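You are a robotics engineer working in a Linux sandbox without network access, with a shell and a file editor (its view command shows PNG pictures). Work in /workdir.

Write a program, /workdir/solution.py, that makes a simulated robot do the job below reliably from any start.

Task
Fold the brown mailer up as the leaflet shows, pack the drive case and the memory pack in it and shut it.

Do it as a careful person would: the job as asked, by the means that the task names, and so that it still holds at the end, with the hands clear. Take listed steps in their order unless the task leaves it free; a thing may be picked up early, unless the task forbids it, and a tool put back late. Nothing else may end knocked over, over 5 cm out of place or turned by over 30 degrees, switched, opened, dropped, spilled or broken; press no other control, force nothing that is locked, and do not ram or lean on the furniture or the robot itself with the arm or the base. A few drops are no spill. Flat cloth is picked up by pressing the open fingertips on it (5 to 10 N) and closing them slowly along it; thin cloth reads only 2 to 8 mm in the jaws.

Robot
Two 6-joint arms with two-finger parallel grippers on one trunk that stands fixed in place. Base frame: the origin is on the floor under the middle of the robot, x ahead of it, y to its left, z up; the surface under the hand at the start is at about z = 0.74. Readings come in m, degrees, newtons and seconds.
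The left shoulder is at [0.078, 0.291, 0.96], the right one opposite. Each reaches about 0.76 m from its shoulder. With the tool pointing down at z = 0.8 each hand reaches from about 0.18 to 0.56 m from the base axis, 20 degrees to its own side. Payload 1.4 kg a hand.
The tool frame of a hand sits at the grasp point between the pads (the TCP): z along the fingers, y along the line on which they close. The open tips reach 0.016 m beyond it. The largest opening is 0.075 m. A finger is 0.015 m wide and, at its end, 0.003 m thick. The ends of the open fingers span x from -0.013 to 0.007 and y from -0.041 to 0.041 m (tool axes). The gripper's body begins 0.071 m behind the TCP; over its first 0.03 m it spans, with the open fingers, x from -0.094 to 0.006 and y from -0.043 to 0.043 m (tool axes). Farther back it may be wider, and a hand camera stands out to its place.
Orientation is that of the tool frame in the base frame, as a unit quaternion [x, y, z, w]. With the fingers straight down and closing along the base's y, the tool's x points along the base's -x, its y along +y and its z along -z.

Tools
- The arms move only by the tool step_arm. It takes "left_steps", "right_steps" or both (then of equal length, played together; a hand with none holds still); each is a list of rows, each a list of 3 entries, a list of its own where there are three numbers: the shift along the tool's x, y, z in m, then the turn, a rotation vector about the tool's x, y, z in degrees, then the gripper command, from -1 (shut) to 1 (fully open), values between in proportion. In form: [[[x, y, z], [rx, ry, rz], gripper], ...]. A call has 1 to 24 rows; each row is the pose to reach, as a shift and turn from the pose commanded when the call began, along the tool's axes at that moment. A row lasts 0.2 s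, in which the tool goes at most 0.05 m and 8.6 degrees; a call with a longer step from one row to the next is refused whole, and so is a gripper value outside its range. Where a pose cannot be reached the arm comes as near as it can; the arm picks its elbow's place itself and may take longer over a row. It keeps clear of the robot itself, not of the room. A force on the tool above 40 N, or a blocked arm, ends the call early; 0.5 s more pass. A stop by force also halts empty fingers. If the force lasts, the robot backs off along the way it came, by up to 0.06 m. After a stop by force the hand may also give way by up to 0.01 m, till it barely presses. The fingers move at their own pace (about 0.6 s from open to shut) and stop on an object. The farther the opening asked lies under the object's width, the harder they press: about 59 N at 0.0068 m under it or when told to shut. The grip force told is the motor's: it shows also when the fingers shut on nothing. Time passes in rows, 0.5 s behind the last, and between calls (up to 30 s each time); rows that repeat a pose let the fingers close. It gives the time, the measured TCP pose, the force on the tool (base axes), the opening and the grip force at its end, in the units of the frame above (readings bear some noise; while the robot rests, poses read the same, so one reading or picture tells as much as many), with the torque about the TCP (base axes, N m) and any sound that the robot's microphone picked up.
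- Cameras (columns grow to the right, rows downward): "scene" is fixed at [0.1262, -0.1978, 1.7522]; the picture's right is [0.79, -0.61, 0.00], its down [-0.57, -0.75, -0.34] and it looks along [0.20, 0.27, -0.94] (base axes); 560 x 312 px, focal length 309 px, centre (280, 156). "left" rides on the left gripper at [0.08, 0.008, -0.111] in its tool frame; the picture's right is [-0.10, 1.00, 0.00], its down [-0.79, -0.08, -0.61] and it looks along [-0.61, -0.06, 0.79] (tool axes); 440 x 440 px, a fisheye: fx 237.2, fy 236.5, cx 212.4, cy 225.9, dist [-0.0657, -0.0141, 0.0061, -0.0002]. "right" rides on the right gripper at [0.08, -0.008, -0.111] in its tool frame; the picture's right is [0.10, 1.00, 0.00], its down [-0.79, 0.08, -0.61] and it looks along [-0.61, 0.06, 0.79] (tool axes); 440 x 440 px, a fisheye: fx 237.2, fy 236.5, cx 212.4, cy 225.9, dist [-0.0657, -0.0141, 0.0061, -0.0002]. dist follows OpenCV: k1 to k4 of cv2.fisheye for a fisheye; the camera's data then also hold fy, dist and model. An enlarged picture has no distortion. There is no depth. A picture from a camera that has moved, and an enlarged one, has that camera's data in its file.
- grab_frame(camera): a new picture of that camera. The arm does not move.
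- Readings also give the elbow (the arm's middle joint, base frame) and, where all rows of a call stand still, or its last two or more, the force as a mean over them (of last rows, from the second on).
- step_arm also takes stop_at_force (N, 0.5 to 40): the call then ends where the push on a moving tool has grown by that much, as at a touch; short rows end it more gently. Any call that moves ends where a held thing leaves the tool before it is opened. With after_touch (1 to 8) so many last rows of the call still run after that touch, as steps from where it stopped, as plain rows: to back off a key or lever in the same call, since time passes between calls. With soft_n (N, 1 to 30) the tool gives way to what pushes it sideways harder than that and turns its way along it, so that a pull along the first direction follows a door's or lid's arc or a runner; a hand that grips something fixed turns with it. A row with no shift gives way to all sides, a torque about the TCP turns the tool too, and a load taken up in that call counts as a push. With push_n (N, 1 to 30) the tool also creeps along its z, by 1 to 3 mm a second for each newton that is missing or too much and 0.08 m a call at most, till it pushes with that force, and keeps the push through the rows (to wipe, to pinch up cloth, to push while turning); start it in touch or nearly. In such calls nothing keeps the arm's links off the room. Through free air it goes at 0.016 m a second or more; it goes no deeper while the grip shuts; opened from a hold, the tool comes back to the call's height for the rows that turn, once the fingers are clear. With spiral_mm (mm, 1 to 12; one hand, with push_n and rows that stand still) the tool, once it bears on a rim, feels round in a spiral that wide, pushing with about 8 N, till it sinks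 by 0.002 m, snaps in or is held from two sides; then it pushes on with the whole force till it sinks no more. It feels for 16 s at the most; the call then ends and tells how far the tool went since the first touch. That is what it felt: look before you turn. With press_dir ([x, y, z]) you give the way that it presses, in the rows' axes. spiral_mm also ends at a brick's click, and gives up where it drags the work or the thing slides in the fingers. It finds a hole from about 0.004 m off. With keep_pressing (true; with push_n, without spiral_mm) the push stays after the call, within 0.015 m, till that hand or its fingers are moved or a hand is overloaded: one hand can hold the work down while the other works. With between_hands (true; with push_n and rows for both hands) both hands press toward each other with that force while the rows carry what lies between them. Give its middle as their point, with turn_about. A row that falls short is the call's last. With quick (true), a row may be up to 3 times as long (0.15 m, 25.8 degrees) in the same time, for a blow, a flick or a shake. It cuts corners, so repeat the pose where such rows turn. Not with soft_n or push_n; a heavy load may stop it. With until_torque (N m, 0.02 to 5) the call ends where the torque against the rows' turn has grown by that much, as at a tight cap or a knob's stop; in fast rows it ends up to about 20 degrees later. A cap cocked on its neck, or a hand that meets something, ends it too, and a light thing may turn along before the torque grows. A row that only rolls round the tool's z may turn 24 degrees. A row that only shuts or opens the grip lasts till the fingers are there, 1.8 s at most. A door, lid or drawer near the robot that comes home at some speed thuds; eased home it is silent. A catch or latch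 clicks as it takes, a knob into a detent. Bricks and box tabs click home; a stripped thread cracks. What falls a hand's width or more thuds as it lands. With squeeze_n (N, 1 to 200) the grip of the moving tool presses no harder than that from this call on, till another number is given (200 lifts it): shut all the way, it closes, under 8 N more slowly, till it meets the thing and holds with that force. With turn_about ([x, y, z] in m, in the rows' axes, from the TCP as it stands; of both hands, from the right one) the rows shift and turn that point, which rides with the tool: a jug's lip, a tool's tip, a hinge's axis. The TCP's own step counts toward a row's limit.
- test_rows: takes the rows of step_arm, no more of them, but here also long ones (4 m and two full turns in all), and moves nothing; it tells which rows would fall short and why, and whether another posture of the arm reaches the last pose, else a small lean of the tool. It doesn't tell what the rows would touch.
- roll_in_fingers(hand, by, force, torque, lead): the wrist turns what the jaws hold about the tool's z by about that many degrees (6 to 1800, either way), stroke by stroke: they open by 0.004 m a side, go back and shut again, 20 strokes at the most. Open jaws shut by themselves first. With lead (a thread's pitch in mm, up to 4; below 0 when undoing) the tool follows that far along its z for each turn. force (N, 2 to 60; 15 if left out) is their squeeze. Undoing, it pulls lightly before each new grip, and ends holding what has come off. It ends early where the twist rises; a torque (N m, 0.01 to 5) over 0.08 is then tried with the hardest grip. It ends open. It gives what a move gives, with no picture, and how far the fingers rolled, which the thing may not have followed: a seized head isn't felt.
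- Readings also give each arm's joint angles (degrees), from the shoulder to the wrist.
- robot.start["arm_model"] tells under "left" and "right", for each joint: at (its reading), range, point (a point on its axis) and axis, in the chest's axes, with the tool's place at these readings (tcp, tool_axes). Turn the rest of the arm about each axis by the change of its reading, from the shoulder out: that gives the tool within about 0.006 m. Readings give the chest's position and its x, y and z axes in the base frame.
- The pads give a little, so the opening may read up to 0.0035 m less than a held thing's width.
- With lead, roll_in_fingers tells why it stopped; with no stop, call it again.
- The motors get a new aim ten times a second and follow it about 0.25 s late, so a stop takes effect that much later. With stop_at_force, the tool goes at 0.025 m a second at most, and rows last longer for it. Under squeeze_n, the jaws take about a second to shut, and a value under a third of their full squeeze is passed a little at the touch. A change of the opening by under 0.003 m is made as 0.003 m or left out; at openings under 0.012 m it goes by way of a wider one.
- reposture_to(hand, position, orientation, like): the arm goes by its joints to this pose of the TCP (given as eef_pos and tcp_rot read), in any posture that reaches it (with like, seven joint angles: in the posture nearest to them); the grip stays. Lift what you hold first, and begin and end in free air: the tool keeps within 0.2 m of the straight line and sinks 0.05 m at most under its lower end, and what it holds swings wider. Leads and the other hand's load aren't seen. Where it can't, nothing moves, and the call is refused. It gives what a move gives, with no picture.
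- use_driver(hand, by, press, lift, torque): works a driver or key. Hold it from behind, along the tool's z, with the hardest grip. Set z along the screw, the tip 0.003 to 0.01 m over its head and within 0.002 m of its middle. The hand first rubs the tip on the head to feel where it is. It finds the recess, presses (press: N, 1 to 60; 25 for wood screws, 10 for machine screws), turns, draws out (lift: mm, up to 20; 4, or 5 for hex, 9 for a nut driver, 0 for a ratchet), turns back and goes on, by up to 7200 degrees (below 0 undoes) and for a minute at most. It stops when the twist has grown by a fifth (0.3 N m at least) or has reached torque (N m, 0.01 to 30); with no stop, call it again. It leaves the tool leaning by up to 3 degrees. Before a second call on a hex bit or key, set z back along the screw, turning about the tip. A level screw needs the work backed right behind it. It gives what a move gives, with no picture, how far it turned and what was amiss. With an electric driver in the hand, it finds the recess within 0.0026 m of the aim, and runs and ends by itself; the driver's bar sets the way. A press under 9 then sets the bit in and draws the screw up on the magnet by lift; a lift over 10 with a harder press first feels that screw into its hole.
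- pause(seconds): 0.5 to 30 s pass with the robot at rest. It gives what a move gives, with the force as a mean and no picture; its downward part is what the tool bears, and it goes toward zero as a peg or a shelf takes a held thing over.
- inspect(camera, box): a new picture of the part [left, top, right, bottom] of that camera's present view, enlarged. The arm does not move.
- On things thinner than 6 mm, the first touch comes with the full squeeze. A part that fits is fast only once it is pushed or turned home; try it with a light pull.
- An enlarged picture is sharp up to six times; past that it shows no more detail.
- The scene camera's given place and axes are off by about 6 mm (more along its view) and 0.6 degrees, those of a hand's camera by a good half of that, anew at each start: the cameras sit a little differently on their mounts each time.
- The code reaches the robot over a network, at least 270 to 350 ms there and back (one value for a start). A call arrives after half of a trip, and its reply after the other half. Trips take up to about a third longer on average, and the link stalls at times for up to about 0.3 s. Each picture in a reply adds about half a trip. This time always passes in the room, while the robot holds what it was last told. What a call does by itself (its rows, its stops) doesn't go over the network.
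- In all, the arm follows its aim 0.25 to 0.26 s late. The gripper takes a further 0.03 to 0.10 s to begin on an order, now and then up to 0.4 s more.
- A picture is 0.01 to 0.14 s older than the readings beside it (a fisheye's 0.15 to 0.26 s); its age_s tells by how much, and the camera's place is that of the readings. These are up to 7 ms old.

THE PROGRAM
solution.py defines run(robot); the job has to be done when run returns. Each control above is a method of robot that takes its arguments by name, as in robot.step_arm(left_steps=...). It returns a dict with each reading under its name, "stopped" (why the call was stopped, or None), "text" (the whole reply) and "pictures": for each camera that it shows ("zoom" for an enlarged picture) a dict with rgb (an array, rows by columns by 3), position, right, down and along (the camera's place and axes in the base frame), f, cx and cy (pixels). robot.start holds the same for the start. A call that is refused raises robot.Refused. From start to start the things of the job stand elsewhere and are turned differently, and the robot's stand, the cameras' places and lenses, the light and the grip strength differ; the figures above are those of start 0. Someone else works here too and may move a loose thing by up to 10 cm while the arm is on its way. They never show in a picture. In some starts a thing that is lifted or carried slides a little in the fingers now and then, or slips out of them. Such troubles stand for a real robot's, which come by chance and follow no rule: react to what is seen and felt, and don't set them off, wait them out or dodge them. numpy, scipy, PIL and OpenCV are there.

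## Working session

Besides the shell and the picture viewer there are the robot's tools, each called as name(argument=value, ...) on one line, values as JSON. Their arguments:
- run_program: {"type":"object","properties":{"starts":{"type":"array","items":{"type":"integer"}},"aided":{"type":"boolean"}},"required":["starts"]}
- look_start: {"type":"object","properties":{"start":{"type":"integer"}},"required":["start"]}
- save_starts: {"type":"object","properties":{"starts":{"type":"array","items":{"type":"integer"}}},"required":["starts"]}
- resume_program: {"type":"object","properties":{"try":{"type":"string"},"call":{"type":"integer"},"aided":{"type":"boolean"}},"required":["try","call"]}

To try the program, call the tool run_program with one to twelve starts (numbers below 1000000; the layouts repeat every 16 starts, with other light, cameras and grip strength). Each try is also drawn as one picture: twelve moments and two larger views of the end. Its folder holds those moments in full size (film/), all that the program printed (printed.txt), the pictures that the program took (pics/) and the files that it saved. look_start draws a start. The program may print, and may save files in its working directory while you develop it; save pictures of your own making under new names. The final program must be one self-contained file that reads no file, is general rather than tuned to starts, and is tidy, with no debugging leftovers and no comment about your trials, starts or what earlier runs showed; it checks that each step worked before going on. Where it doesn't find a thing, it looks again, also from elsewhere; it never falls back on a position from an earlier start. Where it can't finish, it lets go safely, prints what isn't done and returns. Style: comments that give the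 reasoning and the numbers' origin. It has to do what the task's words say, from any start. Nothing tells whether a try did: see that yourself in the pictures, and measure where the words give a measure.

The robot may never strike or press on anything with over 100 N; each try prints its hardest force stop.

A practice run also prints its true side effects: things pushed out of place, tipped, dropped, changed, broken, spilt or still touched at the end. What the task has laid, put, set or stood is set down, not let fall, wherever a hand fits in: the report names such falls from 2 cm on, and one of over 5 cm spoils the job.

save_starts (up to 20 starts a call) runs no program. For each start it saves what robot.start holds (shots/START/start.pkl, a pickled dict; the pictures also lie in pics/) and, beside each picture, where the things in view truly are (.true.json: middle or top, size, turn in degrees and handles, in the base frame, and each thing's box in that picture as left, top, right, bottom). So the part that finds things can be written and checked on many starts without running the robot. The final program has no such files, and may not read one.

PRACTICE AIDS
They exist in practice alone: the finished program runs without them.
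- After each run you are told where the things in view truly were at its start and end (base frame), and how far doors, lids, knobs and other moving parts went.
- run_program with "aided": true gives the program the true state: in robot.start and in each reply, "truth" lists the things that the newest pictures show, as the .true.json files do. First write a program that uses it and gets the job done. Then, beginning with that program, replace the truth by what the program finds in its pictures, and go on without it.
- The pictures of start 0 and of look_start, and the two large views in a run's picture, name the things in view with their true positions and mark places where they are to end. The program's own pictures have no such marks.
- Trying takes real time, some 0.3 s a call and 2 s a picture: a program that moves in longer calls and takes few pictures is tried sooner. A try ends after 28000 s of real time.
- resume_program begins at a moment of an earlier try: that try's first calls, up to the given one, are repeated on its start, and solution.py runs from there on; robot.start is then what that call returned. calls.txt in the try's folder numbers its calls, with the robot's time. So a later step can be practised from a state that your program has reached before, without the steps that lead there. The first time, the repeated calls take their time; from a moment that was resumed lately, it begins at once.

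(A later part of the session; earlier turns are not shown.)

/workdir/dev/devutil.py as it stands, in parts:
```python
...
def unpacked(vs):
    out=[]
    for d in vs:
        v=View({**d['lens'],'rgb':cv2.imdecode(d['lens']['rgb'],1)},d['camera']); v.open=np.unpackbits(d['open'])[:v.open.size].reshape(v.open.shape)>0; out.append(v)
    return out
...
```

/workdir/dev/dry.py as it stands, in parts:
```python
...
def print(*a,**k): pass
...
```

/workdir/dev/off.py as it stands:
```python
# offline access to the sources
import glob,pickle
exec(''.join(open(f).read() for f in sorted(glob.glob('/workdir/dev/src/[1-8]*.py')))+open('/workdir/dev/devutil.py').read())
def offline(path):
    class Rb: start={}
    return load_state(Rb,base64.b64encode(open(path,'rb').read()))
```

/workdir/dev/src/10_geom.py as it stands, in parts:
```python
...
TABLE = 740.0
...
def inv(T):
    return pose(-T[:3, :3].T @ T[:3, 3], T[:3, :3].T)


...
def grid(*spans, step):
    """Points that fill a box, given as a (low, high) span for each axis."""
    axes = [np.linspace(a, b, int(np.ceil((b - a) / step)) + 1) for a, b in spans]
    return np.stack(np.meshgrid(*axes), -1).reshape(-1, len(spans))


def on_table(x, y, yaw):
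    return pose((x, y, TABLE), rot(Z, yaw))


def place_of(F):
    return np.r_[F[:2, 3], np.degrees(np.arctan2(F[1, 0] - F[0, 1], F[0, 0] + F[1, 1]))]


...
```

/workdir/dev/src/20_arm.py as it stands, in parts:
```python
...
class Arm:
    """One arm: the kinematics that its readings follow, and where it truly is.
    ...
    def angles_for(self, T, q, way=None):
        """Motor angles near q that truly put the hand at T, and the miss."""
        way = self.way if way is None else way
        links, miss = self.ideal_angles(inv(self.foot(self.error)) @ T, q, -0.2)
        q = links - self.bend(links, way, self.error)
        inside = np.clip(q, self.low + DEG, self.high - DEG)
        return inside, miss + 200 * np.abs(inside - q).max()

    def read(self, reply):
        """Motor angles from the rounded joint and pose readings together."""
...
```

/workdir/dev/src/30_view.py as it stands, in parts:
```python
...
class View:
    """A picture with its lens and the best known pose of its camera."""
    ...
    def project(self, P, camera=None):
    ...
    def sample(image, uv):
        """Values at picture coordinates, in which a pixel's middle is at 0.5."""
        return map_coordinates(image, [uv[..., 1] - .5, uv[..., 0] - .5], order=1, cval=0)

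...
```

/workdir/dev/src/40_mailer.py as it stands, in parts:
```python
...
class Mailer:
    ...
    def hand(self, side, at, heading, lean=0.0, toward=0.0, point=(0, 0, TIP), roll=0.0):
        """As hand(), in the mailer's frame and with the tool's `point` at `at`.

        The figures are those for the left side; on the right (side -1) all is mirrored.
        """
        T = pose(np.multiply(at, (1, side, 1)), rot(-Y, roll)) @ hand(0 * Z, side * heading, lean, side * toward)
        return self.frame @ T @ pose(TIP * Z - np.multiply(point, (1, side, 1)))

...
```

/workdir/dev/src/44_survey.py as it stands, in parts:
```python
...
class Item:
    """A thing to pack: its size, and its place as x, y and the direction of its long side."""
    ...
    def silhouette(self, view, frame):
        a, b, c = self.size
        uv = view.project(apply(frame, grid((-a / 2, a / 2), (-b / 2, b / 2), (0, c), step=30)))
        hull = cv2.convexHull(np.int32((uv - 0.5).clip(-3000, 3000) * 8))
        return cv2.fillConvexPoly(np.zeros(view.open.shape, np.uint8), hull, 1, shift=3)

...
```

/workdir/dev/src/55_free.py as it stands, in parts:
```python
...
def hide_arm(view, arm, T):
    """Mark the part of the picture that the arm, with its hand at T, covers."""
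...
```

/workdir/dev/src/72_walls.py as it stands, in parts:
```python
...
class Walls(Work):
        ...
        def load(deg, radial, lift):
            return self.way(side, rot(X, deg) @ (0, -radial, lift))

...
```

run_program(starts=[0,1,3,4,5], aided=true)

```text
start 0: the program ran to its end; ended at 234 s after 133 calls; force stops 0; side effects: none; picture: runs/077_start0/film.png
truly, at the start (base frame, m): brown mailer middle [0.354, 0.054, 0.741], turned -101.0 degrees; drive case middle [0.408, 0.379, 0.748], turned 37.0 degrees; brown mailer inside top [0.358, 0.053, 0.743], turned -101.0 degrees; memory pack middle [0.419, -0.237, 0.748], turned 175.0 degrees; brown mailer left front ear middle [0.295, 0.182, 0.741], turned to -0.0 degrees (shut 90.0, open 0.0); brown mailer left outer wall middle [0.378, 0.175, 0.741], turned to -0.0 degrees (shut 90.0, open 0.0); brown mailer front wall middle [0.271, 0.07, 0.741], turned to 0.0 degrees (shut 90.0, open 0.0); brown mailer left wall top middle [0.385, 0.209, 0.741], turned to 0.0 degrees (shut 90.0, open 0.0); brown mailer left inner wall middle [0.391, 0.241, 0.741], turned to 0.0 degrees (shut 90.0, open 0.0); brown mailer left back ear middle [0.458, 0.149, 0.741], turned to 0.0 degrees (shut 90.0, open 0.0); brown mailer back wall middle [0.437, 0.037, 0.741], turned to -0.0 degrees (shut 90.0, open 0.0); brown mailer right front ear middle [0.25, -0.041, 0.741], turned to -0.0 degrees (shut 90.0, open 0.0); brown mailer right outer wall middle [0.33, -0.068, 0.741], turned to -0.0 degrees (shut 90.0, open 0.0); brown mailer left lid wing middle [0.539, 0.123, 0.741], turned to 0.0 degrees (shut 90.0, open 0.0); brown mailer right wall top middle [0.323, -0.101, 0.741], turned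 to 0.0 degrees (shut 90.0, open 0.0); brown mailer right back ear middle [0.413, -0.074, 0.741], turned to 0.0 degrees (shut 90.0, open 0.0)
truly, at the end (base frame, m): brown mailer middle [0.354, 0.054, 0.741], turned -101.0 degrees; drive case middle [0.406, 0.381, 0.748], turned 37.0 degrees; brown mailer inside top [0.358, 0.053, 0.743], turned -101.0 degrees; memory pack middle [0.412, -0.236, 0.748], turned 175.0 degrees; brown mailer left inner wall middle [0.391, 0.241, 0.741], turned to 0.0 degrees (shut 90.0, open 0.0); brown mailer left wall top middle [0.385, 0.209, 0.741], turned to 0.0 degrees (shut 90.0, open 0.0); brown mailer left outer wall middle [0.378, 0.175, 0.741], turned to -0.0 degrees (shut 90.0, open 0.0); brown mailer left back ear middle [0.458, 0.149, 0.741], turned to 0.0 degrees (shut 90.0, open 0.0); brown mailer left front ear middle [0.295, 0.182, 0.741], turned to -0.0 degrees (shut 90.0, open 0.0); brown mailer right inner wall middle [0.317, -0.134, 0.741], turned to 0.0 degrees (shut 90.0, open 0.0); brown mailer right back ear middle [0.413, -0.074, 0.741], turned to 0.0 degrees (shut 90.0, open 0.0); brown mailer right wall top middle [0.323, -0.101, 0.741], turned to 0.0 degrees (shut 90.0, open 0.0); brown mailer left lid wing middle [0.539, 0.123, 0.741], turned to 0.0 degrees (shut 90.0, open 0.0); brown mailer right lid wing middle [0.498, -0.081, 0.741], turned to 0.0 degrees (shut 90.0, open 0.0); brown mailer right outer wall middle [0.33, -0.068, 0.741], turned to -0.0 degrees (shut 90.0, open 0.0); brown mailer back wall middle [0.437, 0.037, 0.741], turned to -0.0 degrees (shut 90.0, open 0.0)
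truly, parts that move: brown mailer left front ear turns from 90 (shut) to 0 (open) degrees: -0 at the start, -0 to -0 on the way, -0 at the end; brown mailer left outer wall turns from 90 (shut) to 0 (open) degrees: -0 at the start, -0 to -0 on the way, -0 at the end; brown mailer front wall turns from 90 (shut) to 0 (open) degrees: 0 at the start, 0 to 0 on the way, 0 at the end; brown mailer left wall top turns from 90 (shut) to 0 (open) degrees: 0 at the start, 0 to 0 on the way, 0 at the end; brown mailer left inner wall turns from 90 (shut) to 0 (open) degrees: 0 at the start, 0 to 0 on the way, 0 at the end; brown mailer left back ear turns from 90 (shut) to 0 (open) degrees: 0 at the start, 0 to 0 on the way, 0 at the end; brown mailer back wall turns from 90 (shut) to 0 (open) degrees: -0 at the start, -0 to -0 on the way, -0 at the end; brown mailer right front ear turns from 90 (shut) to 0 (open) degrees: -0 at the start, -0 to -0 on the way, -0 at the end
l 231 l 290 l 320 l 296 l 237 l 286 l 294 r 291 r 307 r 322 r 311 r 266 r 262 r 285 calibration [353.3  50.3 -11.6] [0.6 0.7 0.8 0.6 0.9 0.4] 2.2
scene 366 [  2.8  -0.8 -12.    0.1   0.1  -0.2]
G [-0.7 -3.3 -0.5]
search memory pack [ 417.  -237.    -6.5] 0.78
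search drive case [408.  375.5  39. ] 0.75
over memory pack [ 422.  -240.5   -5.5] 0.74 [6.4 0.4 0. ]
   memory pack 42.9 [ 126.2 -269.9    3. ] [-2.  1.  2.] 
0 [-6.3 -0.6  6.9] 0 42.9 |  [-7.2  0.1  6.2] 1 42.9 |  [-6.4  0.2  7.1] 1 42.9 |  [-6.4 -0.4  7. ] 0 42.9 |  [-6.5 -0.4  7.3] 0 42.9 |  [-6.9  0.8  7.4] 0 42.9 |  [-7.   0.2  6.6] 1 42.9 | 
   down [ 123.8 -272.8    3.4] [-2. -0.  5.] 
over drive case [412.5 376.5  36.5] 0.84 [2.1 1.4 0. ]
   drive case 37.699999999999996 [-11.  328.5  -0.2] [ 1.  0. -1.] 
0 [2.1 0.6 9.2] 0 37.7 |  [2.3 0.5 9.3] 0 37.7 |  [1.5 0.1 9.2] 0 37.7 |  [1.2 0.1 9.1] 0 37.7 |  [1.5 0.  9.3] 0 37.7 |  [ 1.7 -0.   8.8] 0 37.7 |  [2.3 0.4 9. ] 0 37.7 | 
   down [-10.9 330.   -0. ] [-1.  0.  1.] 
over memory pack [ 416.7 -241.3   -5.1] 0.73 [4.1 0.6 0.4]
   memory pack 42.9 [ 123.4 -273.8    3. ] [-1. -0.  1.] 
0 [-6.9 -0.2  6.8] 0 42.9 |  [-7.3 -0.4  6.3] 1 42.9 |  [-7.1  0.6  7.2] 1 42.9 |  [-7.5  0.   6.8] 1 42.9 |  [-6.5  0.2  7.4] 1 42.9 |  [-6.9 -0.   7.6] 1 42.9 |  [-6.9 -0.2  6.5] 1 42.9 | 
   down [ 121.1 -272.2    4. ] [-1.  1.  6.] 
over drive case [413.5 379.2  36.5] 0.83 [2.1 2.  0. ]
   drive case 37.699999999999996 [ -7.9 334.1   0. ] [-1. -0.  1.] 
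0 [-2.   0.2  9.1] 0 37.7 |  [-2.4  1.   8.5] 1 37.7 |  [-2.1  0.6  9.1] 0 37.7 |  [-3.   1.   8.6] 1 37.7 |  [-3.   0.5  9.2] 0 37.7 |  [-3.   0.9  9. ] 0 37.7 |  [-2.5  0.5  9.4] 0 37.7 | 
   down [-10.7 332.7  -0.2] [-1. -1.  2.]

start 1: the program ran to its end; ended at 276 s after 138 calls; force stops 0; side effects: none; picture: runs/077_start1/film.png
truly, at the start (base frame, m): brown mailer middle [0.447, -0.158, 0.741], turned -55.0 degrees; drive case middle [0.471, 0.293, 0.748], turned -29.0 degrees; brown mailer inside top [0.45, -0.156, 0.743], turned -55.0 degrees; memory pack middle [0.501, -0.435, 0.748], turned -10.0 degrees; brown mailer right front ear middle [0.444, -0.299, 0.741], turned to -0.0 degrees (shut 90.0, open 0.0); brown mailer front wall middle [0.378, -0.207, 0.741], turned to 0.0 degrees (shut 90.0, open 0.0)
truly, at the end (base frame, m): brown mailer middle [0.447, -0.158, 0.741], turned -55.0 degrees; drive case middle [0.471, 0.293, 0.748], turned -29.0 degrees; brown mailer inside top [0.45, -0.156, 0.743], turned -55.0 degrees; memory pack middle [0.501, -0.435, 0.748], turned -10.0 degrees; brown mailer right front ear middle [0.444, -0.299, 0.741], turned to -0.0 degrees (shut 90.0, open 0.0); brown mailer front wall middle [0.378, -0.207, 0.741], turned to 0.0 degrees (shut 90.0, open 0.0); brown mailer right outer wall middle [0.518, -0.26, 0.741], turned to -0.0 degrees (shut 90.0, open 0.0); brown mailer right wall top middle [0.538, -0.287, 0.741], turned to 0.0 degrees (shut 90.0, open 0.0); brown mailer right inner wall middle [0.557, -0.314, 0.741], turned to 0.0 degrees (shut 90.0, open 0.0); brown mailer left front ear middle [0.313, -0.113, 0.741], turned to -0.0 degrees (shut 90.0, open 0.0);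 brown mailer right back ear middle [0.58, -0.203, 0.741], turned to 0.0 degrees (shut 90.0, open 0.0)
truly, parts that move: brown mailer right front ear turns from 90 (shut) to 0 (open) degrees: -0 at the start, -0 to -0 on the way, -0 at the end; brown mailer front wall turns from 90 (shut) to 0 (open) degrees: 0 at the start, 0 to 0 on the way, 0 at the end; brown mailer right outer wall turns from 90 (shut) to 0 (open) degrees: -0 at the start, -0 to -0 on the way, -0 at the end; brown mailer right wall top turns from 90 (shut) to 0 (open) degrees: 0 at the start, 0 to 0 on the way, 0 at the end; brown mailer right inner wall turns from 90 (shut) to 0 (open) degrees: 0 at the start, 0 to 0 on the way, 0 at the end; brown mailer left front ear turns from 90 (shut) to 0 (open) degrees: -0 at the start, -0 to -0 on the way, -0 at the end; brown mailer right back ear turns from 90 (shut) to 0 (open) degrees: 0 at the start, 0 to 0 on the way, 0 at the end; brown mailer left inner wall turns from 90 (shut) to 0 (open) degrees: 0 at the start, 0 to 0 on the way, 0 at the end
l 265 l 306 l 264 l 263 l 310 l 253 l 243 r 241 r 304 r 292 r 295 r 274 r 285 r 273 calibration [ 446.9 -155.5   35.4] [0.6 1.  0.8 0.9 0.8 0.9] 3.1
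Calibrating again: the mailer was moved.
l 265 l 305 l 265 l 261 l 311 l 255 l 242 r 244 r 310 r 291 r 295 r 271 r 284 r 274 calibration [ 446.9 -155.2   35.5] [0.5 1.  0.9 0.8 0.7 1. ] 3.0
Calibrating again: the mailer was moved.
l 262 l 306 l 261 l 261 l 308 l 251 l 244 r 244 r 307 r 293 r 297 r 272 r 284 r 276 calibration [ 447.  -156.    35.4] [1.  1.  0.9 0.9 1.2 1.6] 5.7
Calibrating again: the mailer was moved.
FAILED the arms could not be calibrated on the flat mailer []

start 3: the program ran to its end; ended at 240 s after 138 calls; force stops 0; side effects: none; picture: runs/077_start3/film.png
truly, at the start (base frame, m): brown mailer middle [0.383, -0.011, 0.741], turned -83.0 degrees; drive case middle [0.408, 0.301, 0.748], turned -161.0 degrees; brown mailer inside top [0.387, -0.011, 0.743], turned -83.0 degrees; memory pack middle [0.384, -0.375, 0.748], turned -52.0 degrees; brown mailer right inner wall middle [0.408, -0.201, 0.741], turned to 0.0 degrees (shut 90.0, open 0.0); brown mailer right wall top middle [0.404, -0.168, 0.741], turned to 0.0 degrees (shut 90.0, open 0.0); brown mailer right front ear middle [0.316, -0.135, 0.741], turned to -0.0 degrees (shut 90.0, open 0.0); brown mailer right outer wall middle [0.4, -0.134, 0.741], turned to -0.0 degrees (shut 90.0, open 0.0); brown mailer left front ear middle [0.286, 0.091, 0.741], turned to -0.0 degrees (shut 90.0, open 0.0); brown mailer right back ear middle [0.481, -0.113, 0.741], turned to 0.0 degrees (shut 90.0, open 0.0); brown mailer left outer wall middle [0.367, 0.112, 0.741], turned to -0.0 degrees (shut 90.0, open 0.0); brown mailer left wall top middle [0.363, 0.145, 0.741], turned to 0.0 degrees (shut 90.0, open 0.0); brown mailer left inner wall middle [0.358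, 0.178, 0.741], turned to 0.0 degrees (shut 90.0, open 0.0); brown mailer front wall middle [0.3, -0.022, 0.741], turned to 0.0 degrees (shut 90.0, open 0.0); brown mailer back wall middle [0.467, 0.0, 0.741], turned to -0.0 degrees (shut 90.0, open 0.0); brown mailer left back ear middle [0.451, 0.112, 0.741], turned to 0.0 degrees (shut 90.0, open 0.0)
truly, at the end (base frame, m): brown mailer middle [0.383, -0.011, 0.741], turned -83.0 degrees; drive case middle [0.405, 0.301, 0.748], turned -162.0 degrees; brown mailer inside top [0.387, -0.011, 0.743], turned -83.0 degrees; memory pack middle [0.377, -0.371, 0.748], turned -52.0 degrees; brown mailer right inner wall middle [0.408, -0.201, 0.741], turned to 0.0 degrees (shut 90.0, open 0.0); brown mailer right wall top middle [0.404, -0.168, 0.741], turned to 0.0 degrees (shut 90.0, open 0.0); brown mailer left inner wall middle [0.358, 0.178, 0.741], turned to 0.0 degrees (shut 90.0, open 0.0); brown mailer right outer wall middle [0.4, -0.134, 0.741], turned to -0.0 degrees (shut 90.0, open 0.0); brown mailer left wall top middle [0.363, 0.145, 0.741], turned to 0.0 degrees (shut 90.0, open 0.0); brown mailer left back ear middle [0.451, 0.112, 0.741], turned to 0.0 degrees (shut 90.0, open 0.0); brown mailer right back ear middle [0.481, -0.113, 0.741], turned to 0.0 degrees (shut 90.0, open 0.0); brown mailer left outer wall middle [0.367, 0.112, 0.741], turned to -0.0 degrees (shut 90.0, open 0.0); brown mailer right front ear middle [0.316, -0.135, 0.741], turned to -0.0 degrees (shut 90.0, open 0.0); brown mailer left lid wing middle [0.536, 0.114, 0.741], turned to 0.0 degrees (shut 90.0, open 0.0); brown mailer right lid wing middle [0.563, -0.093, 0.741], turned to 0.0 degrees (shut 90.0, open 0.0);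 brown mailer left front ear middle [0.286, 0.091, 0.741], turned to -0.0 degrees (shut 90.0, open 0.0)
truly, parts that move: brown mailer right inner wall turns from 90 (shut) to 0 (open) degrees: 0 at the start, 0 to 0 on the way, 0 at the end; brown mailer right wall top turns from 90 (shut) to 0 (open) degrees: 0 at the start, 0 to 0 on the way, 0 at the end; brown mailer right front ear turns from 90 (shut) to 0 (open) degrees: -0 at the start, -0 to -0 on the way, -0 at the end; brown mailer right outer wall turns from 90 (shut) to 0 (open) degrees: -0 at the start, -0 to -0 on the way, -0 at the end; brown mailer left front ear turns from 90 (shut) to 0 (open) degrees: -0 at the start, -0 to -0 on the way, -0 at the end; brown mailer right back ear turns from 90 (shut) to 0 (open) degrees: 0 at the start, 0 to 0 on the way, 0 at the end; brown mailer left outer wall turns from 90 (shut) to 0 (open) degrees: -0 at the start, -0 to -0 on the way, -0 at the end; brown mailer left wall top turns from 90 (shut) to 0 (open) degrees: 0 at the start, 0 to 0 on the way, 0 at the end
l 247 l 271 l 305 l 295 l 243 l 204 l 264 r 220 r 250 r 306 r 294 r 239 r 232 r 283 calibration [372.   -9.8   7.7] [1.  0.9 0.7 0.7 0.9 1.1] 4.1
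scene 365 [-11.4   9.8  -8.1  -0.   -0.2   0.3]
G [-11.4   1.4   0.2]
search memory pack [ 372.  -375.   -51.5] 0.61
search drive case [396. 300.  18.] 0.79
over memory pack [ 379.8 -377.8  -52. ] 0.73 [ 5.7 -4.2 -0.2]
   memory pack 42.7 [ -41.2 -366.5    2.4] [-1.  1.  3.] 
0 [-7.8 -0.6  7.8] 0 42.7 |  [-7.4 -0.5  7.7] 1 42.7 |  [-7.9  0.3  7.4] 1 42.7 |  [-7.6 -0.5  7.1] 1 42.7 |  [-8.   0.6  7.9] 1 42.7 |  [-7.9  0.1  7.5] 1 42.7 |  [-8.  -0.9  7.2] 1 42.7 | 
   down [ -42.4 -365.3    2.8] [-2.  2.  9.] 
over drive case [398.5 302.7  18.5] 0.79 [ 3.3  0.2 -0.7]
   drive case 37.8 [ 66.2 306.   -0.2] [1. 0. 0.] 
0 [-0.3  0.6  9.4] 0 37.8 |  [0.6 0.3 8.9] 0 37.8 |  [0.2 0.8 9.4] 0 37.8 |  [ 0.7  0.4 10. ] 0 37.8 |  [0.4 0.4 9.6] 0 37.8 |  [0.1 1.4 8.8] 0 37.8 |  [-0.3  0.3  9.6] 0 37.8 | 
   down [ 64.9 305.9  -0.3] [ 0. -1.  3.] 
over memory pack [ 377.7 -377.2  -52. ] 0.73 [ 5.6 -5.6 -0.2]
   memory pack 42.7 [ -41.8 -366.     2.6] [-2. -1.  2.] 
0 [-8.9 -0.7  7.6] 0 42.7 |  [-8.1 -1.1  7.3] 1 42.7 |  [-9.2 -0.2  6.9] 1 42.7 |  [-9.3  0.6  7.3] 1 42.7 |  [-9.3  0.4  8.2] 1 42.7 |  [-9.  -0.1  7.2] 1 42.7 |  [-8.8 -1.1  7.6] 1 42.7 | 
   down [ -47.  -363.6    3.1] [-1.  0.  6.] 
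over drive case [397.9 304.3  18.8] 0.81 [ 3.7  1.8 -0.4]
   drive case 37.8 [ 68.1 308.9  -0.1] [1. 0. 1.] 
0 [-2.9  0.3  9.2] 0 37.8 |  [-3.4  0.3  8.3] 1 37.8 |  [-2.9  0.9  9.1] 0 37.8 |  [-3.5  0.8  6.2] 0 37.8 |  [-2.1  0.7  7.3] 1 37.8 |  [-2.5  0.2  7. ] 1 37.8 |  [-3.7  0.6  6.8] 1 37.8 | 
   down [ 64.5 306.5   1.7] [-1. -0.  2.]

start 4: the program ran to its end; ended at 223 s after 137 calls; force stops 0; side effects: none; picture: runs/077_start4/film.png
truly, at the start (base frame, m): brown mailer middle [0.452, -0.068, 0.741], turned -100.0 degrees; drive case middle [0.388, 0.338, 0.748], turned 136.0 degrees; brown mailer inside top [0.456, -0.069, 0.743], turned -100.0 degrees; memory pack middle [0.543, -0.32, 0.748], turned -102.0 degrees; brown mailer left front ear middle [0.39, 0.058, 0.741], turned to -0.0 degrees (shut 90.0, open 0.0); brown mailer left inner wall middle [0.486, 0.12, 0.741], turned to 0.0 degrees (shut 90.0, open 0.0); brown mailer left wall top middle [0.48, 0.087, 0.741], turned to 0.0 degrees (shut 90.0, open 0.0); brown mailer left outer wall middle [0.474, 0.054, 0.741], turned to -0.0 degrees (shut 90.0, open 0.0); brown mailer front wall middle [0.369, -0.053, 0.741], turned to 0.0 degrees (shut 90.0, open 0.0); brown mailer left back ear middle [0.554, 0.029, 0.741], turned to 0.0 degrees (shut 90.0, open 0.0); brown mailer right front ear middle [0.35, -0.166, 0.741], turned to -0.0 degrees (shut 90.0, open 0.0); brown mailer back wall middle [0.535, -0.083, 0.741], turned to -0.0 degrees (shut 90.0, open 0.0); brown mailer right inner wall middle [0.418, -0.256, 0.741], turned to 0.0 degrees (shut 90.0, open 0.0); brown mailer right wall top middle [0.424, -0.224, 0.741], turned to 0.0 degrees (shut 90.0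, open 0.0); brown mailer right outer wall middle [0.43, -0.19, 0.741], turned to -0.0 degrees (shut 90.0, open 0.0); brown mailer left lid wing middle [0.635, 0.005, 0.741], turned to 0.0 degrees (shut 90.0, open 0.0)
truly, at the end (base frame, m): brown mailer middle [0.452, -0.068, 0.741], turned -100.0 degrees; drive case middle [0.384, 0.339, 0.748], turned 135.0 degrees; brown mailer inside top [0.456, -0.069, 0.743], turned -100.0 degrees; memory pack middle [0.541, -0.32, 0.748], turned -103.0 degrees; brown mailer right wall top middle [0.424, -0.224, 0.741], turned to 0.0 degrees (shut 90.0, open 0.0); brown mailer right inner wall middle [0.418, -0.256, 0.741], turned to 0.0 degrees (shut 90.0, open 0.0); brown mailer right outer wall middle [0.43, -0.19, 0.741], turned to -0.0 degrees (shut 90.0, open 0.0); brown mailer right back ear middle [0.514, -0.195, 0.741], turned to 0.0 degrees (shut 90.0, open 0.0); brown mailer right front ear middle [0.35, -0.166, 0.741], turned to -0.0 degrees (shut 90.0, open 0.0); brown mailer left inner wall middle [0.486, 0.12, 0.741], turned to 0.0 degrees (shut 90.0, open 0.0); brown mailer left wall top middle [0.48, 0.087, 0.741], turned to 0.0 degrees (shut 90.0, open 0.0); brown mailer right lid wing middle [0.599, -0.201, 0.741], turned to 0.0 degrees (shut 90.0, open 0.0); brown mailer left front ear middle [0.39, 0.058, 0.741], turned to -0.0 degrees (shut 90.0, open 0.0); brown mailer back wall middle [0.535, -0.083, 0.741], turned to -0.0 degrees (shut 90.0, open 0.0); brown mailer left outer wall middle [0.474, 0.054, 0.741], turned to -0.0 degrees (shut 90.0, open 0.0); brown mailer front wall middle [0.369, -0.053, 0.741], turned to 0.0 degrees (shut 90.0, open 0.0)
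truly, parts that move: brown mailer left front ear turns from 90 (shut) to 0 (open) degrees: -0 at the start, -0 to -0 on the way, -0 at the end; brown mailer left inner wall turns from 90 (shut) to 0 (open) degrees: 0 at the start, 0 to 0 on the way, 0 at the end; brown mailer left wall top turns from 90 (shut) to 0 (open) degrees: 0 at the start, 0 to 0 on the way, 0 at the end; brown mailer left outer wall turns from 90 (shut) to 0 (open) degrees: -0 at the start, -0 to -0 on the way, -0 at the end; brown mailer front wall turns from 90 (shut) to 0 (open) degrees: 0 at the start, 0 to 0 on the way, 0 at the end; brown mailer left back ear turns from 90 (shut) to 0 (open) degrees: 0 at the start, 0 to 0 on the way, 0 at the end; brown mailer right front ear turns from 90 (shut) to 0 (open) degrees: -0 at the start, -0 to -0 on the way, -0 at the end; brown mailer back wall turns from 90 (shut) to 0 (open) degrees: -0 at the start, -0 to -0 on the way, -0 at the end
l 223 l 261 l 327 l 307 l 248 l 254 l 293 r 269 r 299 r 316 r 302 r 258 r 229 r 269 calibration [442.  -67.1  -9.9] [0.7 0.9 1.1 0.8 0.9 0.6] 3.7
scene 371 [-6.3 -1.1 -7.1 -0.1  0.7  0.4]
G [-9.8  1.1  0.2]
search memory pack [ 532.5 -317.    79. ] 0.78
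search drive case [374.  340.  -42.5] 0.77
over memory pack [ 535.7 -315.3   77.8] 0.7 [ 1.6  3.2 -0.4]
   memory pack 42.9 [ 136.1 -228.     3.5] [-0.  2.  1.] 
0 [-2.6  1.1  7. ] 0 42.9 |  [-2.6  0.9  6.8] 1 42.9 |  [-2.6  0.7  6.7] 1 42.9 |  [-2.1 -0.1  7. ] 0 42.9 |  [-2.6  0.8  2. ] 0 42.9 |  [-2.4  0.6  3. ] 0 42.9 |  [-3.1  0.9  1.4] 1 42.9 | 
   down [ 137.4 -228.7    9.3] [ 1. -0.  7.] 
over drive case [380.5 337.  -44.5] 0.74 [ 3.6 -1.9 -0.7]
   drive case 37.6 [-127.9  388.3    1.9] [1. 0. 0.] 
0 [-4.9 -1.3  7.2] 0 37.6 |  [-4.4 -1.4  6.6] 1 37.6 |  [-4.8  0.3  7.5] 0 37.6 |  [-4.7  0.   6.9] 1 37.6 |  [-3.5 -0.2  7.1] 0 37.6 |  [-3.7  0.   7. ] 0 37.6 |  [-4.1 -1.   7.2] 1 37.6 | 
   down [-132.1  386.2    1.6] [-0. -1.  5.] 
over memory pack [ 534.2 -312.3   78. ] 0.7 [1.1 7.2 0.8]
   memory pack 42.9 [ 136.2 -225.7    4.4] [3. 0. 2.] 
0 [-6.4  0.5  6.8] 0 42.9 |  [-6.5 -1.4  9.9] 1 42.9 |  [-4.5  0.3  6.3] 0 42.9 |  [-5.2 -0.   7.2] 0 42.9 |  [-5.7  1.1  7.1] 0 42.9 |  [-5.2  0.3  7.1] 0 42.9 |  [-7.3 -0.5  7.4] 0 42.9 | 
   down [ 133.9 -226.8    4. ] [-0. -1.  6.] 
over drive case [377.6 337.3 -44.3] 0.74 [ 2.7 -0.6  0.5]
   drive case 37.6 [-132.4  387.5    1.6] [-2. -1. -0.] 
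0 [-4.1 -0.4  7.1] 0 37.6 |  [-3.4 -1.2  7.1] 1 37.6 |  [-3.5  0.1  6.9] 1 37.6 |  [-3.4 -1.4  7.1] 1 37.6 |  [-2.5 -0.5  6.2] 0 37.6 |  [-3.5  0.5  6.7] 0 37.6 |  [-3.5 -0.8  6.9] 1 37.6 | 
   down [-135.1  387.8    1.8] [-1.  0.  6.]

start 5: the program ran to its end; ended at 232 s after 135 calls; force stops 0; side effects: none; picture: runs/077_start5/film.png
truly, at the start (base frame, m): brown mailer middle [0.444, -0.136, 0.741], turned -117.0 degrees; drive case middle [0.498, 0.332, 0.748], turned -114.0 degrees; brown mailer inside top [0.448, -0.137, 0.743], turned -117.0 degrees; memory pack middle [0.502, -0.405, 0.748], turned 39.0 degrees; brown mailer right front ear middle [0.318, -0.198, 0.741], turned to -0.0 degrees (shut 90.0, open 0.0); brown mailer front wall middle [0.369, -0.097, 0.741], turned to 0.0 degrees (shut 90.0, open 0.0); brown mailer right outer wall middle [0.387, -0.246, 0.741], turned to -0.0 degrees (shut 90.0, open 0.0); brown mailer right wall top middle [0.371, -0.276, 0.741], turned to 0.0 degrees (shut 90.0, open 0.0); brown mailer right inner wall middle [0.356, -0.305, 0.741], turned to 0.0 degrees (shut 90.0, open 0.0); brown mailer right back ear middle [0.465, -0.275, 0.741], turned to 0.0 degrees (shut 90.0, open 0.0); brown mailer left front ear middle [0.423, 0.004, 0.741], turned to -0.0 degrees (shut 90.0, open 0.0); brown mailer back wall middle [0.519, -0.175, 0.741], turned to -0.0 degrees (shut 90.0, open 0.0); brown mailer left outer wall middle [0.501, -0.026, 0.741], turned to -0.0 degrees (shut 90.0, open 0.0); brown mailer left wall top middle [0.517, 0.004, 0.741], turned to 0.0 degrees (shut 90.0, open 0.0); brown mailer right lid wing middle [0.545, -0.306, 0.741], turned to 0.0 degrees (shut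 90.0, open 0.0); brown mailer left back ear middle [0.57, -0.073, 0.741], turned to 0.0 degrees (shut 90.0, open 0.0)
truly, at the end (base frame, m): brown mailer middle [0.444, -0.136, 0.741], turned -117.0 degrees; drive case middle [0.494, 0.335, 0.748], turned -114.0 degrees; brown mailer inside top [0.448, -0.137, 0.743], turned -117.0 degrees; memory pack middle [0.495, -0.405, 0.748], turned 38.0 degrees; brown mailer right outer wall middle [0.387, -0.246, 0.741], turned to -0.0 degrees (shut 90.0, open 0.0); brown mailer right back ear middle [0.465, -0.275, 0.741], turned to 0.0 degrees (shut 90.0, open 0.0); brown mailer right wall top middle [0.371, -0.276, 0.741], turned to 0.0 degrees (shut 90.0, open 0.0); brown mailer right inner wall middle [0.356, -0.305, 0.741], turned to 0.0 degrees (shut 90.0, open 0.0); brown mailer back wall middle [0.519, -0.175, 0.741], turned to -0.0 degrees (shut 90.0, open 0.0); brown mailer right front ear middle [0.318, -0.198, 0.741], turned to -0.0 degrees (shut 90.0, open 0.0); brown mailer right lid wing middle [0.545, -0.306, 0.741], turned to 0.0 degrees (shut 90.0, open 0.0); brown mailer front wall middle [0.369, -0.097, 0.741], turned to 0.0 degrees (shut 90.0, open 0.0); brown mailer lid middle [0.593, -0.213, 0.741], turned to -0.0 degrees (shut 90.0, open 0.0); brown mailer left back ear middle [0.57, -0.073, 0.741], turned to 0.0 degrees (shut 90.0, open 0.0); brown mailer left outer wall middle [0.501, -0.026, 0.741], turned to -0.0 degrees (shut 90.0, open 0.0); brown mailer left inner wall middle [0.532, 0.034, 0.741], turned to 0.0 degrees (shut 90.0, open 0.0)
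truly, parts that move: brown mailer right front ear turns from 90 (shut) to 0 (open) degrees: -0 at the start, -0 to -0 on the way, -0 at the end; brown mailer front wall turns from 90 (shut) to 0 (open) degrees: 0 at the start, 0 to 0 on the way, 0 at the end; brown mailer right outer wall turns from 90 (shut) to 0 (open) degrees: -0 at the start, -0 to -0 on the way, -0 at the end; brown mailer right wall top turns from 90 (shut) to 0 (open) degrees: 0 at the start, 0 to 0 on the way, 0 at the end; brown mailer right inner wall turns from 90 (shut) to 0 (open) degrees: 0 at the start, 0 to 0 on the way, 0 at the end; brown mailer right back ear turns from 90 (shut) to 0 (open) degrees: 0 at the start, 0 to 0 on the way, 0 at the end; brown mailer left front ear turns from 90 (shut) to 0 (open) degrees: -0 at the start, -0 to -0 on the way, -0 at the end; brown mailer back wall turns from 90 (shut) to 0 (open) degrees: -0 at the start, -0 to -0 on the way, -0 at the end
l 159 l 290 l 263 l 270 l 256 l 258 l 278 r 218 r 280 r 234 r 181 r 267 r 226 r 234 calibration [ 433.6 -134.9  -27.5] [7.1 1.5 1.8 0.7 1.2 3. ] 28.8
scene 328 [-10.6  -0.5   3.1  -0.1  -0.1   0.5]
G [-10.4   0.7  -0.2]
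search memory pack [ 490.3 -405.5   42. ] 0.79
search drive case [488. 333.  67.] 0.81
over memory pack [ 491.7 -404.    38.5] 0.7 [ 1.1  0.5 -0.3]
   memory pack 42.8 [ 176.5 -210.1    3.1] [0. 1. 2.] 
0 [-2.2 -0.   7.5] 0 42.8 |  [-1.9 -1.   7.8] 1 42.7 |  [-2.3  0.8  6.3] 1 42.7 |  [-2.2  1.2  7.1] 1 42.7 |  [-0.9  0.4  7.9] 1 42.7 |  [-1.4  0.5  7.5] 1 42.7 |  [-3.2 -0.4  7.3] 1 42.7 | 
   down [ 174.7 -213.2    2.8] [-1. -1.  2.] 
over drive case [489.5 337.5  66. ] 0.82 [0.1 5.  0.2]
   drive case 37.699999999999996 [-168.2  444.4    1. ] [-0. -1. -1.] 
0 [-4.4 -1.9  7.7] 0 37.7 |  [-3.5 -1.4  7.5] 1 37.7 |  [-3.  -0.1  6.6] 1 37.7 |  [-3.  -0.5  5.9] 0 37.7 |  [-3.3 -0.1  7. ] 1 37.7 |  [-3.3  0.   6.7] 0 37.7 |  [-4.7 -1.   7.9] 1 37.7 | 
   down [-169.3  445.7    1.5] [ 1. -0.  2.] 
over memory pack [ 488.7 -405.    38.5] 0.7 [1.1 0.5 0.7]
   memory pack 42.8 [ 173.8 -214.3    2.8] [-0. -1.  1.] 
0 [-1.2  0.2  7.3] 0 42.8 |  [-1.  -0.9  7.3] 1 42.8 |  [-0.3  1.4  6.8] 0 42.8 |  [-0.5  1.3  7.2] 0 42.8 |  [ 0.9 -0.5  7.4] 1 42.8 |  [1.  0.3 7.4] 0 42.8 |  [-1.2 -0.3  6. ] 0 42.8 | 
   down [ 170.4 -215.3    3.6] [-1. -1.  7.] 
over drive case [487.5 338.5  66. ] 0.83 [0.1 5.  0.2]
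   drive case 37.699999999999996 [-171.2  444.3   -0.2] [0. 1. 1.] 
0 [-3.4 -1.2  9.6] 0 37.7 |  [-3.1 -1.4  9.3] 1 37.7 |  [-2.3 -0.7  8.6] 0 37.7 |  [-3.1 -0.2  8. ] 0 37.7 |  [-1.9 -0.5  8.7] 0 37.7 |  [-2.6  0.6  8.5] 0 37.7 |  [-4. -2. 10.] 0 37.7 | 
   down [-171.5  445.1    0.3] [0. 0. 3.]
```

```bash
cd /workdir && cat > dev/sv5.py <<'EOF'
exec(open('/workdir/dev/off.py').read())
items = {i.name:i for i in [Item("memory pack", (84, 44, 17), True, 30), Item("drive case", (104, 38, 16), False, 8)]}
tiles=[]
for s in (0,3,4,5):
    data=pickle.load(open(f'/workdir/runs/077_start{s}/held.pkl','rb'))
    for k in (0,7):
        d=data[k]; v=unpacked(d['views'])[0]; it=items[d['name']]; F=d['T']@inv(d['grasp']); t=d['truth']
        Ft=on_table(*place_of(d['G']@on_table(t['centre'][0]*1000,t['centre'][1]*1000,t['yaw'])))
        img=cv2.resize(v.rgb[...,::-1],None,fx=2,fy=2)
        for m,c in ((it.silhouette(v,on_table(*place_of(F))),(0,0,255)),(it.silhouette(v,Ft),(255,255,0)),(np.uint8(v.open),(0,255,255))):
            cv2.drawContours(img,cv2.findContours(cv2.resize(m,None,fx=2,fy=2,interpolation=0),cv2.RETR_LIST,cv2.CHAIN_APPROX_NONE)[0],-1,c,1)
        tiles.append(img[200:600,250:610])
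cv2.imwrite('/workdir/pics/m.png',np.vstack([np.hstack(tiles[i::2]) for i in (0,1)]))
EOF
python3 dev/sv5.py; ls runs/077_start1/pics | grep png | head -9 | tr '\n' ' '
```

```text
000_left.png 000_right.png 000_scene.png 002_scene.png 004_left.png 008_right.png 012_left.png 015_left.png 017_left.png 
```

View /workdir/pics/m.png

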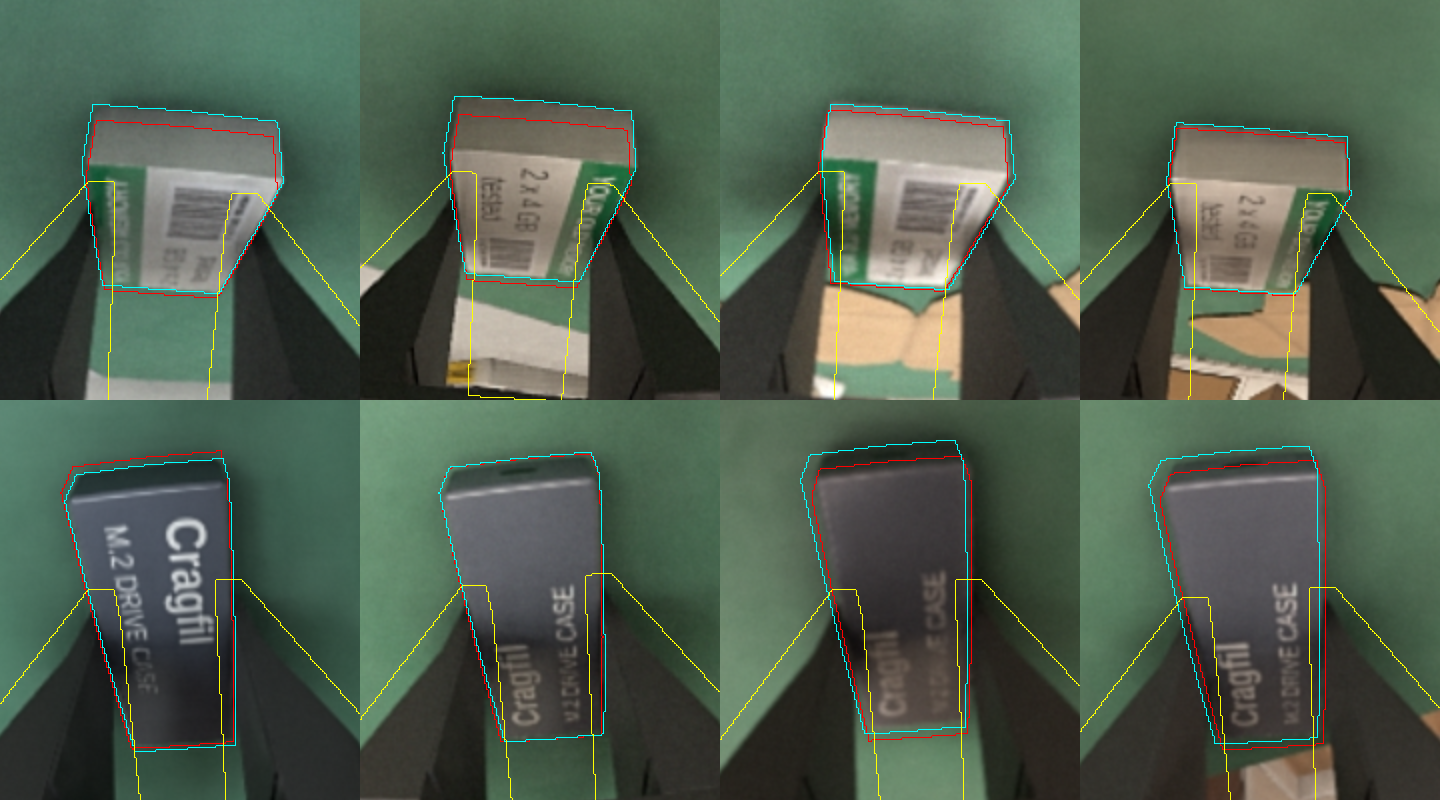

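View /workdir/runs/077_start1/pics/002_scene.png

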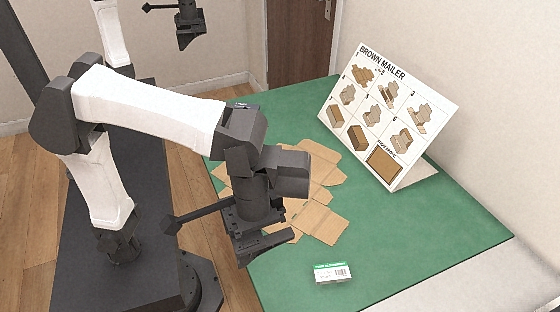

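```bash
cd /workdir && cat > dev/sv6.py <<'EOF'
exec(open('/workdir/dev/off.py').read())
import os
P=grid((280,620),(-400,380),(TABLE,TABLE),step=20); core=np.abs(P[:,1]+50)<230
C=[((280,430,960),0),((150,560,940),45),((330,200,950),-20),((400,420,900),0),((230,330,900),0),((330,40,940),-40)]
for s in sorted(map(int,os.listdir('/workdir/shots'))):
    st=pickle.load(open(f'/workdir/shots/{s}/start.pkl','rb')); v=View(st['pictures']['scene']); out=[]
    for n in ('left','right'):
        arm=Arm(n,st); row=[]
        for (x,y,z),h in C:
            T=hand((x,y*arm.side,z),h*arm.side); arm.q,miss=arm.angles_for(T,arm.home); v.open[:]=True; hide_arm(v,arm,T)
            row.append(int(100*v.sample(np.float32(~v.open),v.project(P[core])).mean()) if miss<1 else -1)
        out.append(row)
    print(s,v.camera[:3,3].round(),round(v.lens['f']),int(100*v.sample(np.ones(v.open.shape),v.project(P)).mean()),out,np.round(st['left_eef_pos'],2),np.round(st['right_eef_pos'],2))
EOF
python3 dev/sv6.py
```

```text
0 [ 126. -198. 1752.] 309 100 [[0, 0, 0, 0, 0, 29], [0, 0, 40, 0, 0, 54]] [0.3 0.2 1. ] [ 0.3 -0.4  1. ]
1 [ 256. -790. 1527.] 344 100 [[0, 0, 0, 0, 0, 0], [79, 0, 28, 86, 38, 0]] [0.3 0.4 1. ] [ 0.2 -0.5  1. ]
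2 [ 194.  -76. 1873.] 379 100 [[0, 0, 0, 0, 0, 39], [0, 0, 25, 0, 0, 50]] [0.4 0.5 0.9] [ 0.2 -0.5  1. ]
3 [ 228. -243. 1752.] 333 100 [[0, 0, 0, 0, 0, 24], [0, 0, 42, 0, 1, 39]] [0.2 0.1 1. ] [ 0.3 -0.2  1. ]
4 [ 209. -250. 1805.] 337 100 [[0, 0, 0, 0, 0, 24], [0, 0, 43, 0, 1, 40]] [0.3 0.1 0.9] [ 0.2 -0.5  1. ]
5 [ 308.  126. 1827.] 243 100 [[0, 0, 11, 0, 0, 41], [0, 0, 10, 0, 0, 44]] [0.4 0.5 0.9] [ 0.3 -0.2  1. ]
6 [ 148. -287. 1752.] 405 99 [[0, 0, 0, 0, 0, 22], [0, 0, 49, 0, 2, 42]] [0.3 0.  0.9] [ 0.2 -0.5  1. ]
7 [ 133.   66. 1814.] 355 100 [[0, 0, 5, 0, 0, 52], [0, 0, 14, 0, 0, 59]] [0.3 0.5 1. ] [ 0.3 -0.5  1. ]
8 [ 285. -115. 1894.] 294 100 [[0, 0, 0, 0, 0, 33], [0, 0, 27, 0, 0, 39]] [0.3 0.5 0.9] [ 0.3 -0.6  0.9]
9 [ 219.  290. 1762.] 389 96 [[0, 0, 31, 0, 0, 52], [0, 0, 1, 0, 0, 39]] [0.3 0.4 0.9] [ 0.3 -0.2  0.9]
10 [ 200.   -4. 1772.] 370 100 [[0, 0, 1, 0, 0, 46], [0, 0, 17, 0, 0, 55]] [0.3 0.2 0.9] [ 0.3 -0.1  0.9]
11 [  21.  -79. 2112.] 429 100 [[0, 0, 1, 0, 0, 42], [0, 0, 27, 0, 0, 56]] [0.3 0.4 0.9] [ 0.3 -0.1  1. ]
12 [ 238.    5. 1875.] 364 100 [[0, 0, 2, 0, 0, 40], [0, 0, 17, 0, 0, 47]] [0.3 0.5 1. ] [ 0.3 -0.5  0.9]
13 [ 204. -129. 1778.] 393 99 [[0, 0, 0, 0, 0, 34], [0, 0, 31, 0, 0, 48]] [0.3 0.2 1. ] [ 0.4 -0.2  0.9]
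14 [ 198. -212. 1784.] 388 100 [[0, 0, 0, 0, 0, 27], [0, 0, 40, 0, 0, 43]] [0.3 0.1 1. ] [ 0.3 -0.2  1. ]
15 [ 135. -252. 1791.] 427 100 [[0, 0, 0, 0, 0, 25], [0, 0, 44, 0, 1, 45]] [0.3 0.1 1. ] [ 0.3 -0.2  0.9]
```

save_starts(starts=[16,17,18,19,33,49])

```text
shots/16: start.pkl, pics/000_scene.true.json, pics/000_right.true.json, pics/000_left.true.json
shots/17: start.pkl, pics/000_scene.true.json, pics/000_right.true.json, pics/000_left.true.json
shots/18: start.pkl, pics/000_scene.true.json, pics/000_right.true.json, pics/000_left.true.json
shots/19: start.pkl, pics/000_scene.true.json, pics/000_right.true.json, pics/000_left.true.json
shots/33: start.pkl, pics/000_scene.true.json, pics/000_right.true.json, pics/000_left.true.json
shots/49: start.pkl, pics/000_scene.true.json, pics/000_right.true.json, pics/000_left.true.json
```

```bash
cd /workdir && sed -i 's/^C=.*/C=[((280,430,960),0),((150,560,940),45),((200,540,960),30),((180,500,960),30),((170,520,960),20)]/' dev/sv6.py && python3 dev/sv6.py | egrep '^(1|16|17|18|19|33|49) '
```

```text
1 [ 256. -790. 1527.] 344 100 [[0, 0, 0, 0, 0], [79, 0, 7, 5, 1]] [0.3 0.4 1. ] [ 0.2 -0.5  1. ]
16 [ 235.   20. 1767.] 350 100 [[0, 0, 0, 0, 0], [0, 0, 0, 0, 0]] [0.3 0.2 1. ] [ 0.3 -0.1  1. ]
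17 [ 231.  -48. 1894.] 349 100 [[0, 0, 0, 0, 0], [0, 0, 0, 0, 0]] [0.3 0.4 0.9] [ 0.3 -0.6  0.9]
18 [ 303.  -22. 1887.] 304 100 [[0, 0, 0, 0, 0], [0, 0, 0, 0, 0]] [0.3 0.4 1. ] [ 0.3 -0.6  0.9]
19 [ -50. -228. 2042.] 429 100 [[0, 0, 0, 0, 0], [0, 0, 0, 0, 0]] [0.4 0.2 0.9] [ 0.4 -0.2  0.9]
33 [ 103. -158. 1838.] 394 100 [[0, 0, 0, 0, 0], [0, 0, 0, 0, 0]] [0.3 0.4 0.9] [ 0.2 -0.5  1. ]
49 [-152. -972. 1554.] 429 100 [[0, 0, 0, 0, 0], [53, 84, 66, 73, 72]] [0.3 0.4 0.9] [ 0.3 -0.2  0.9]
```

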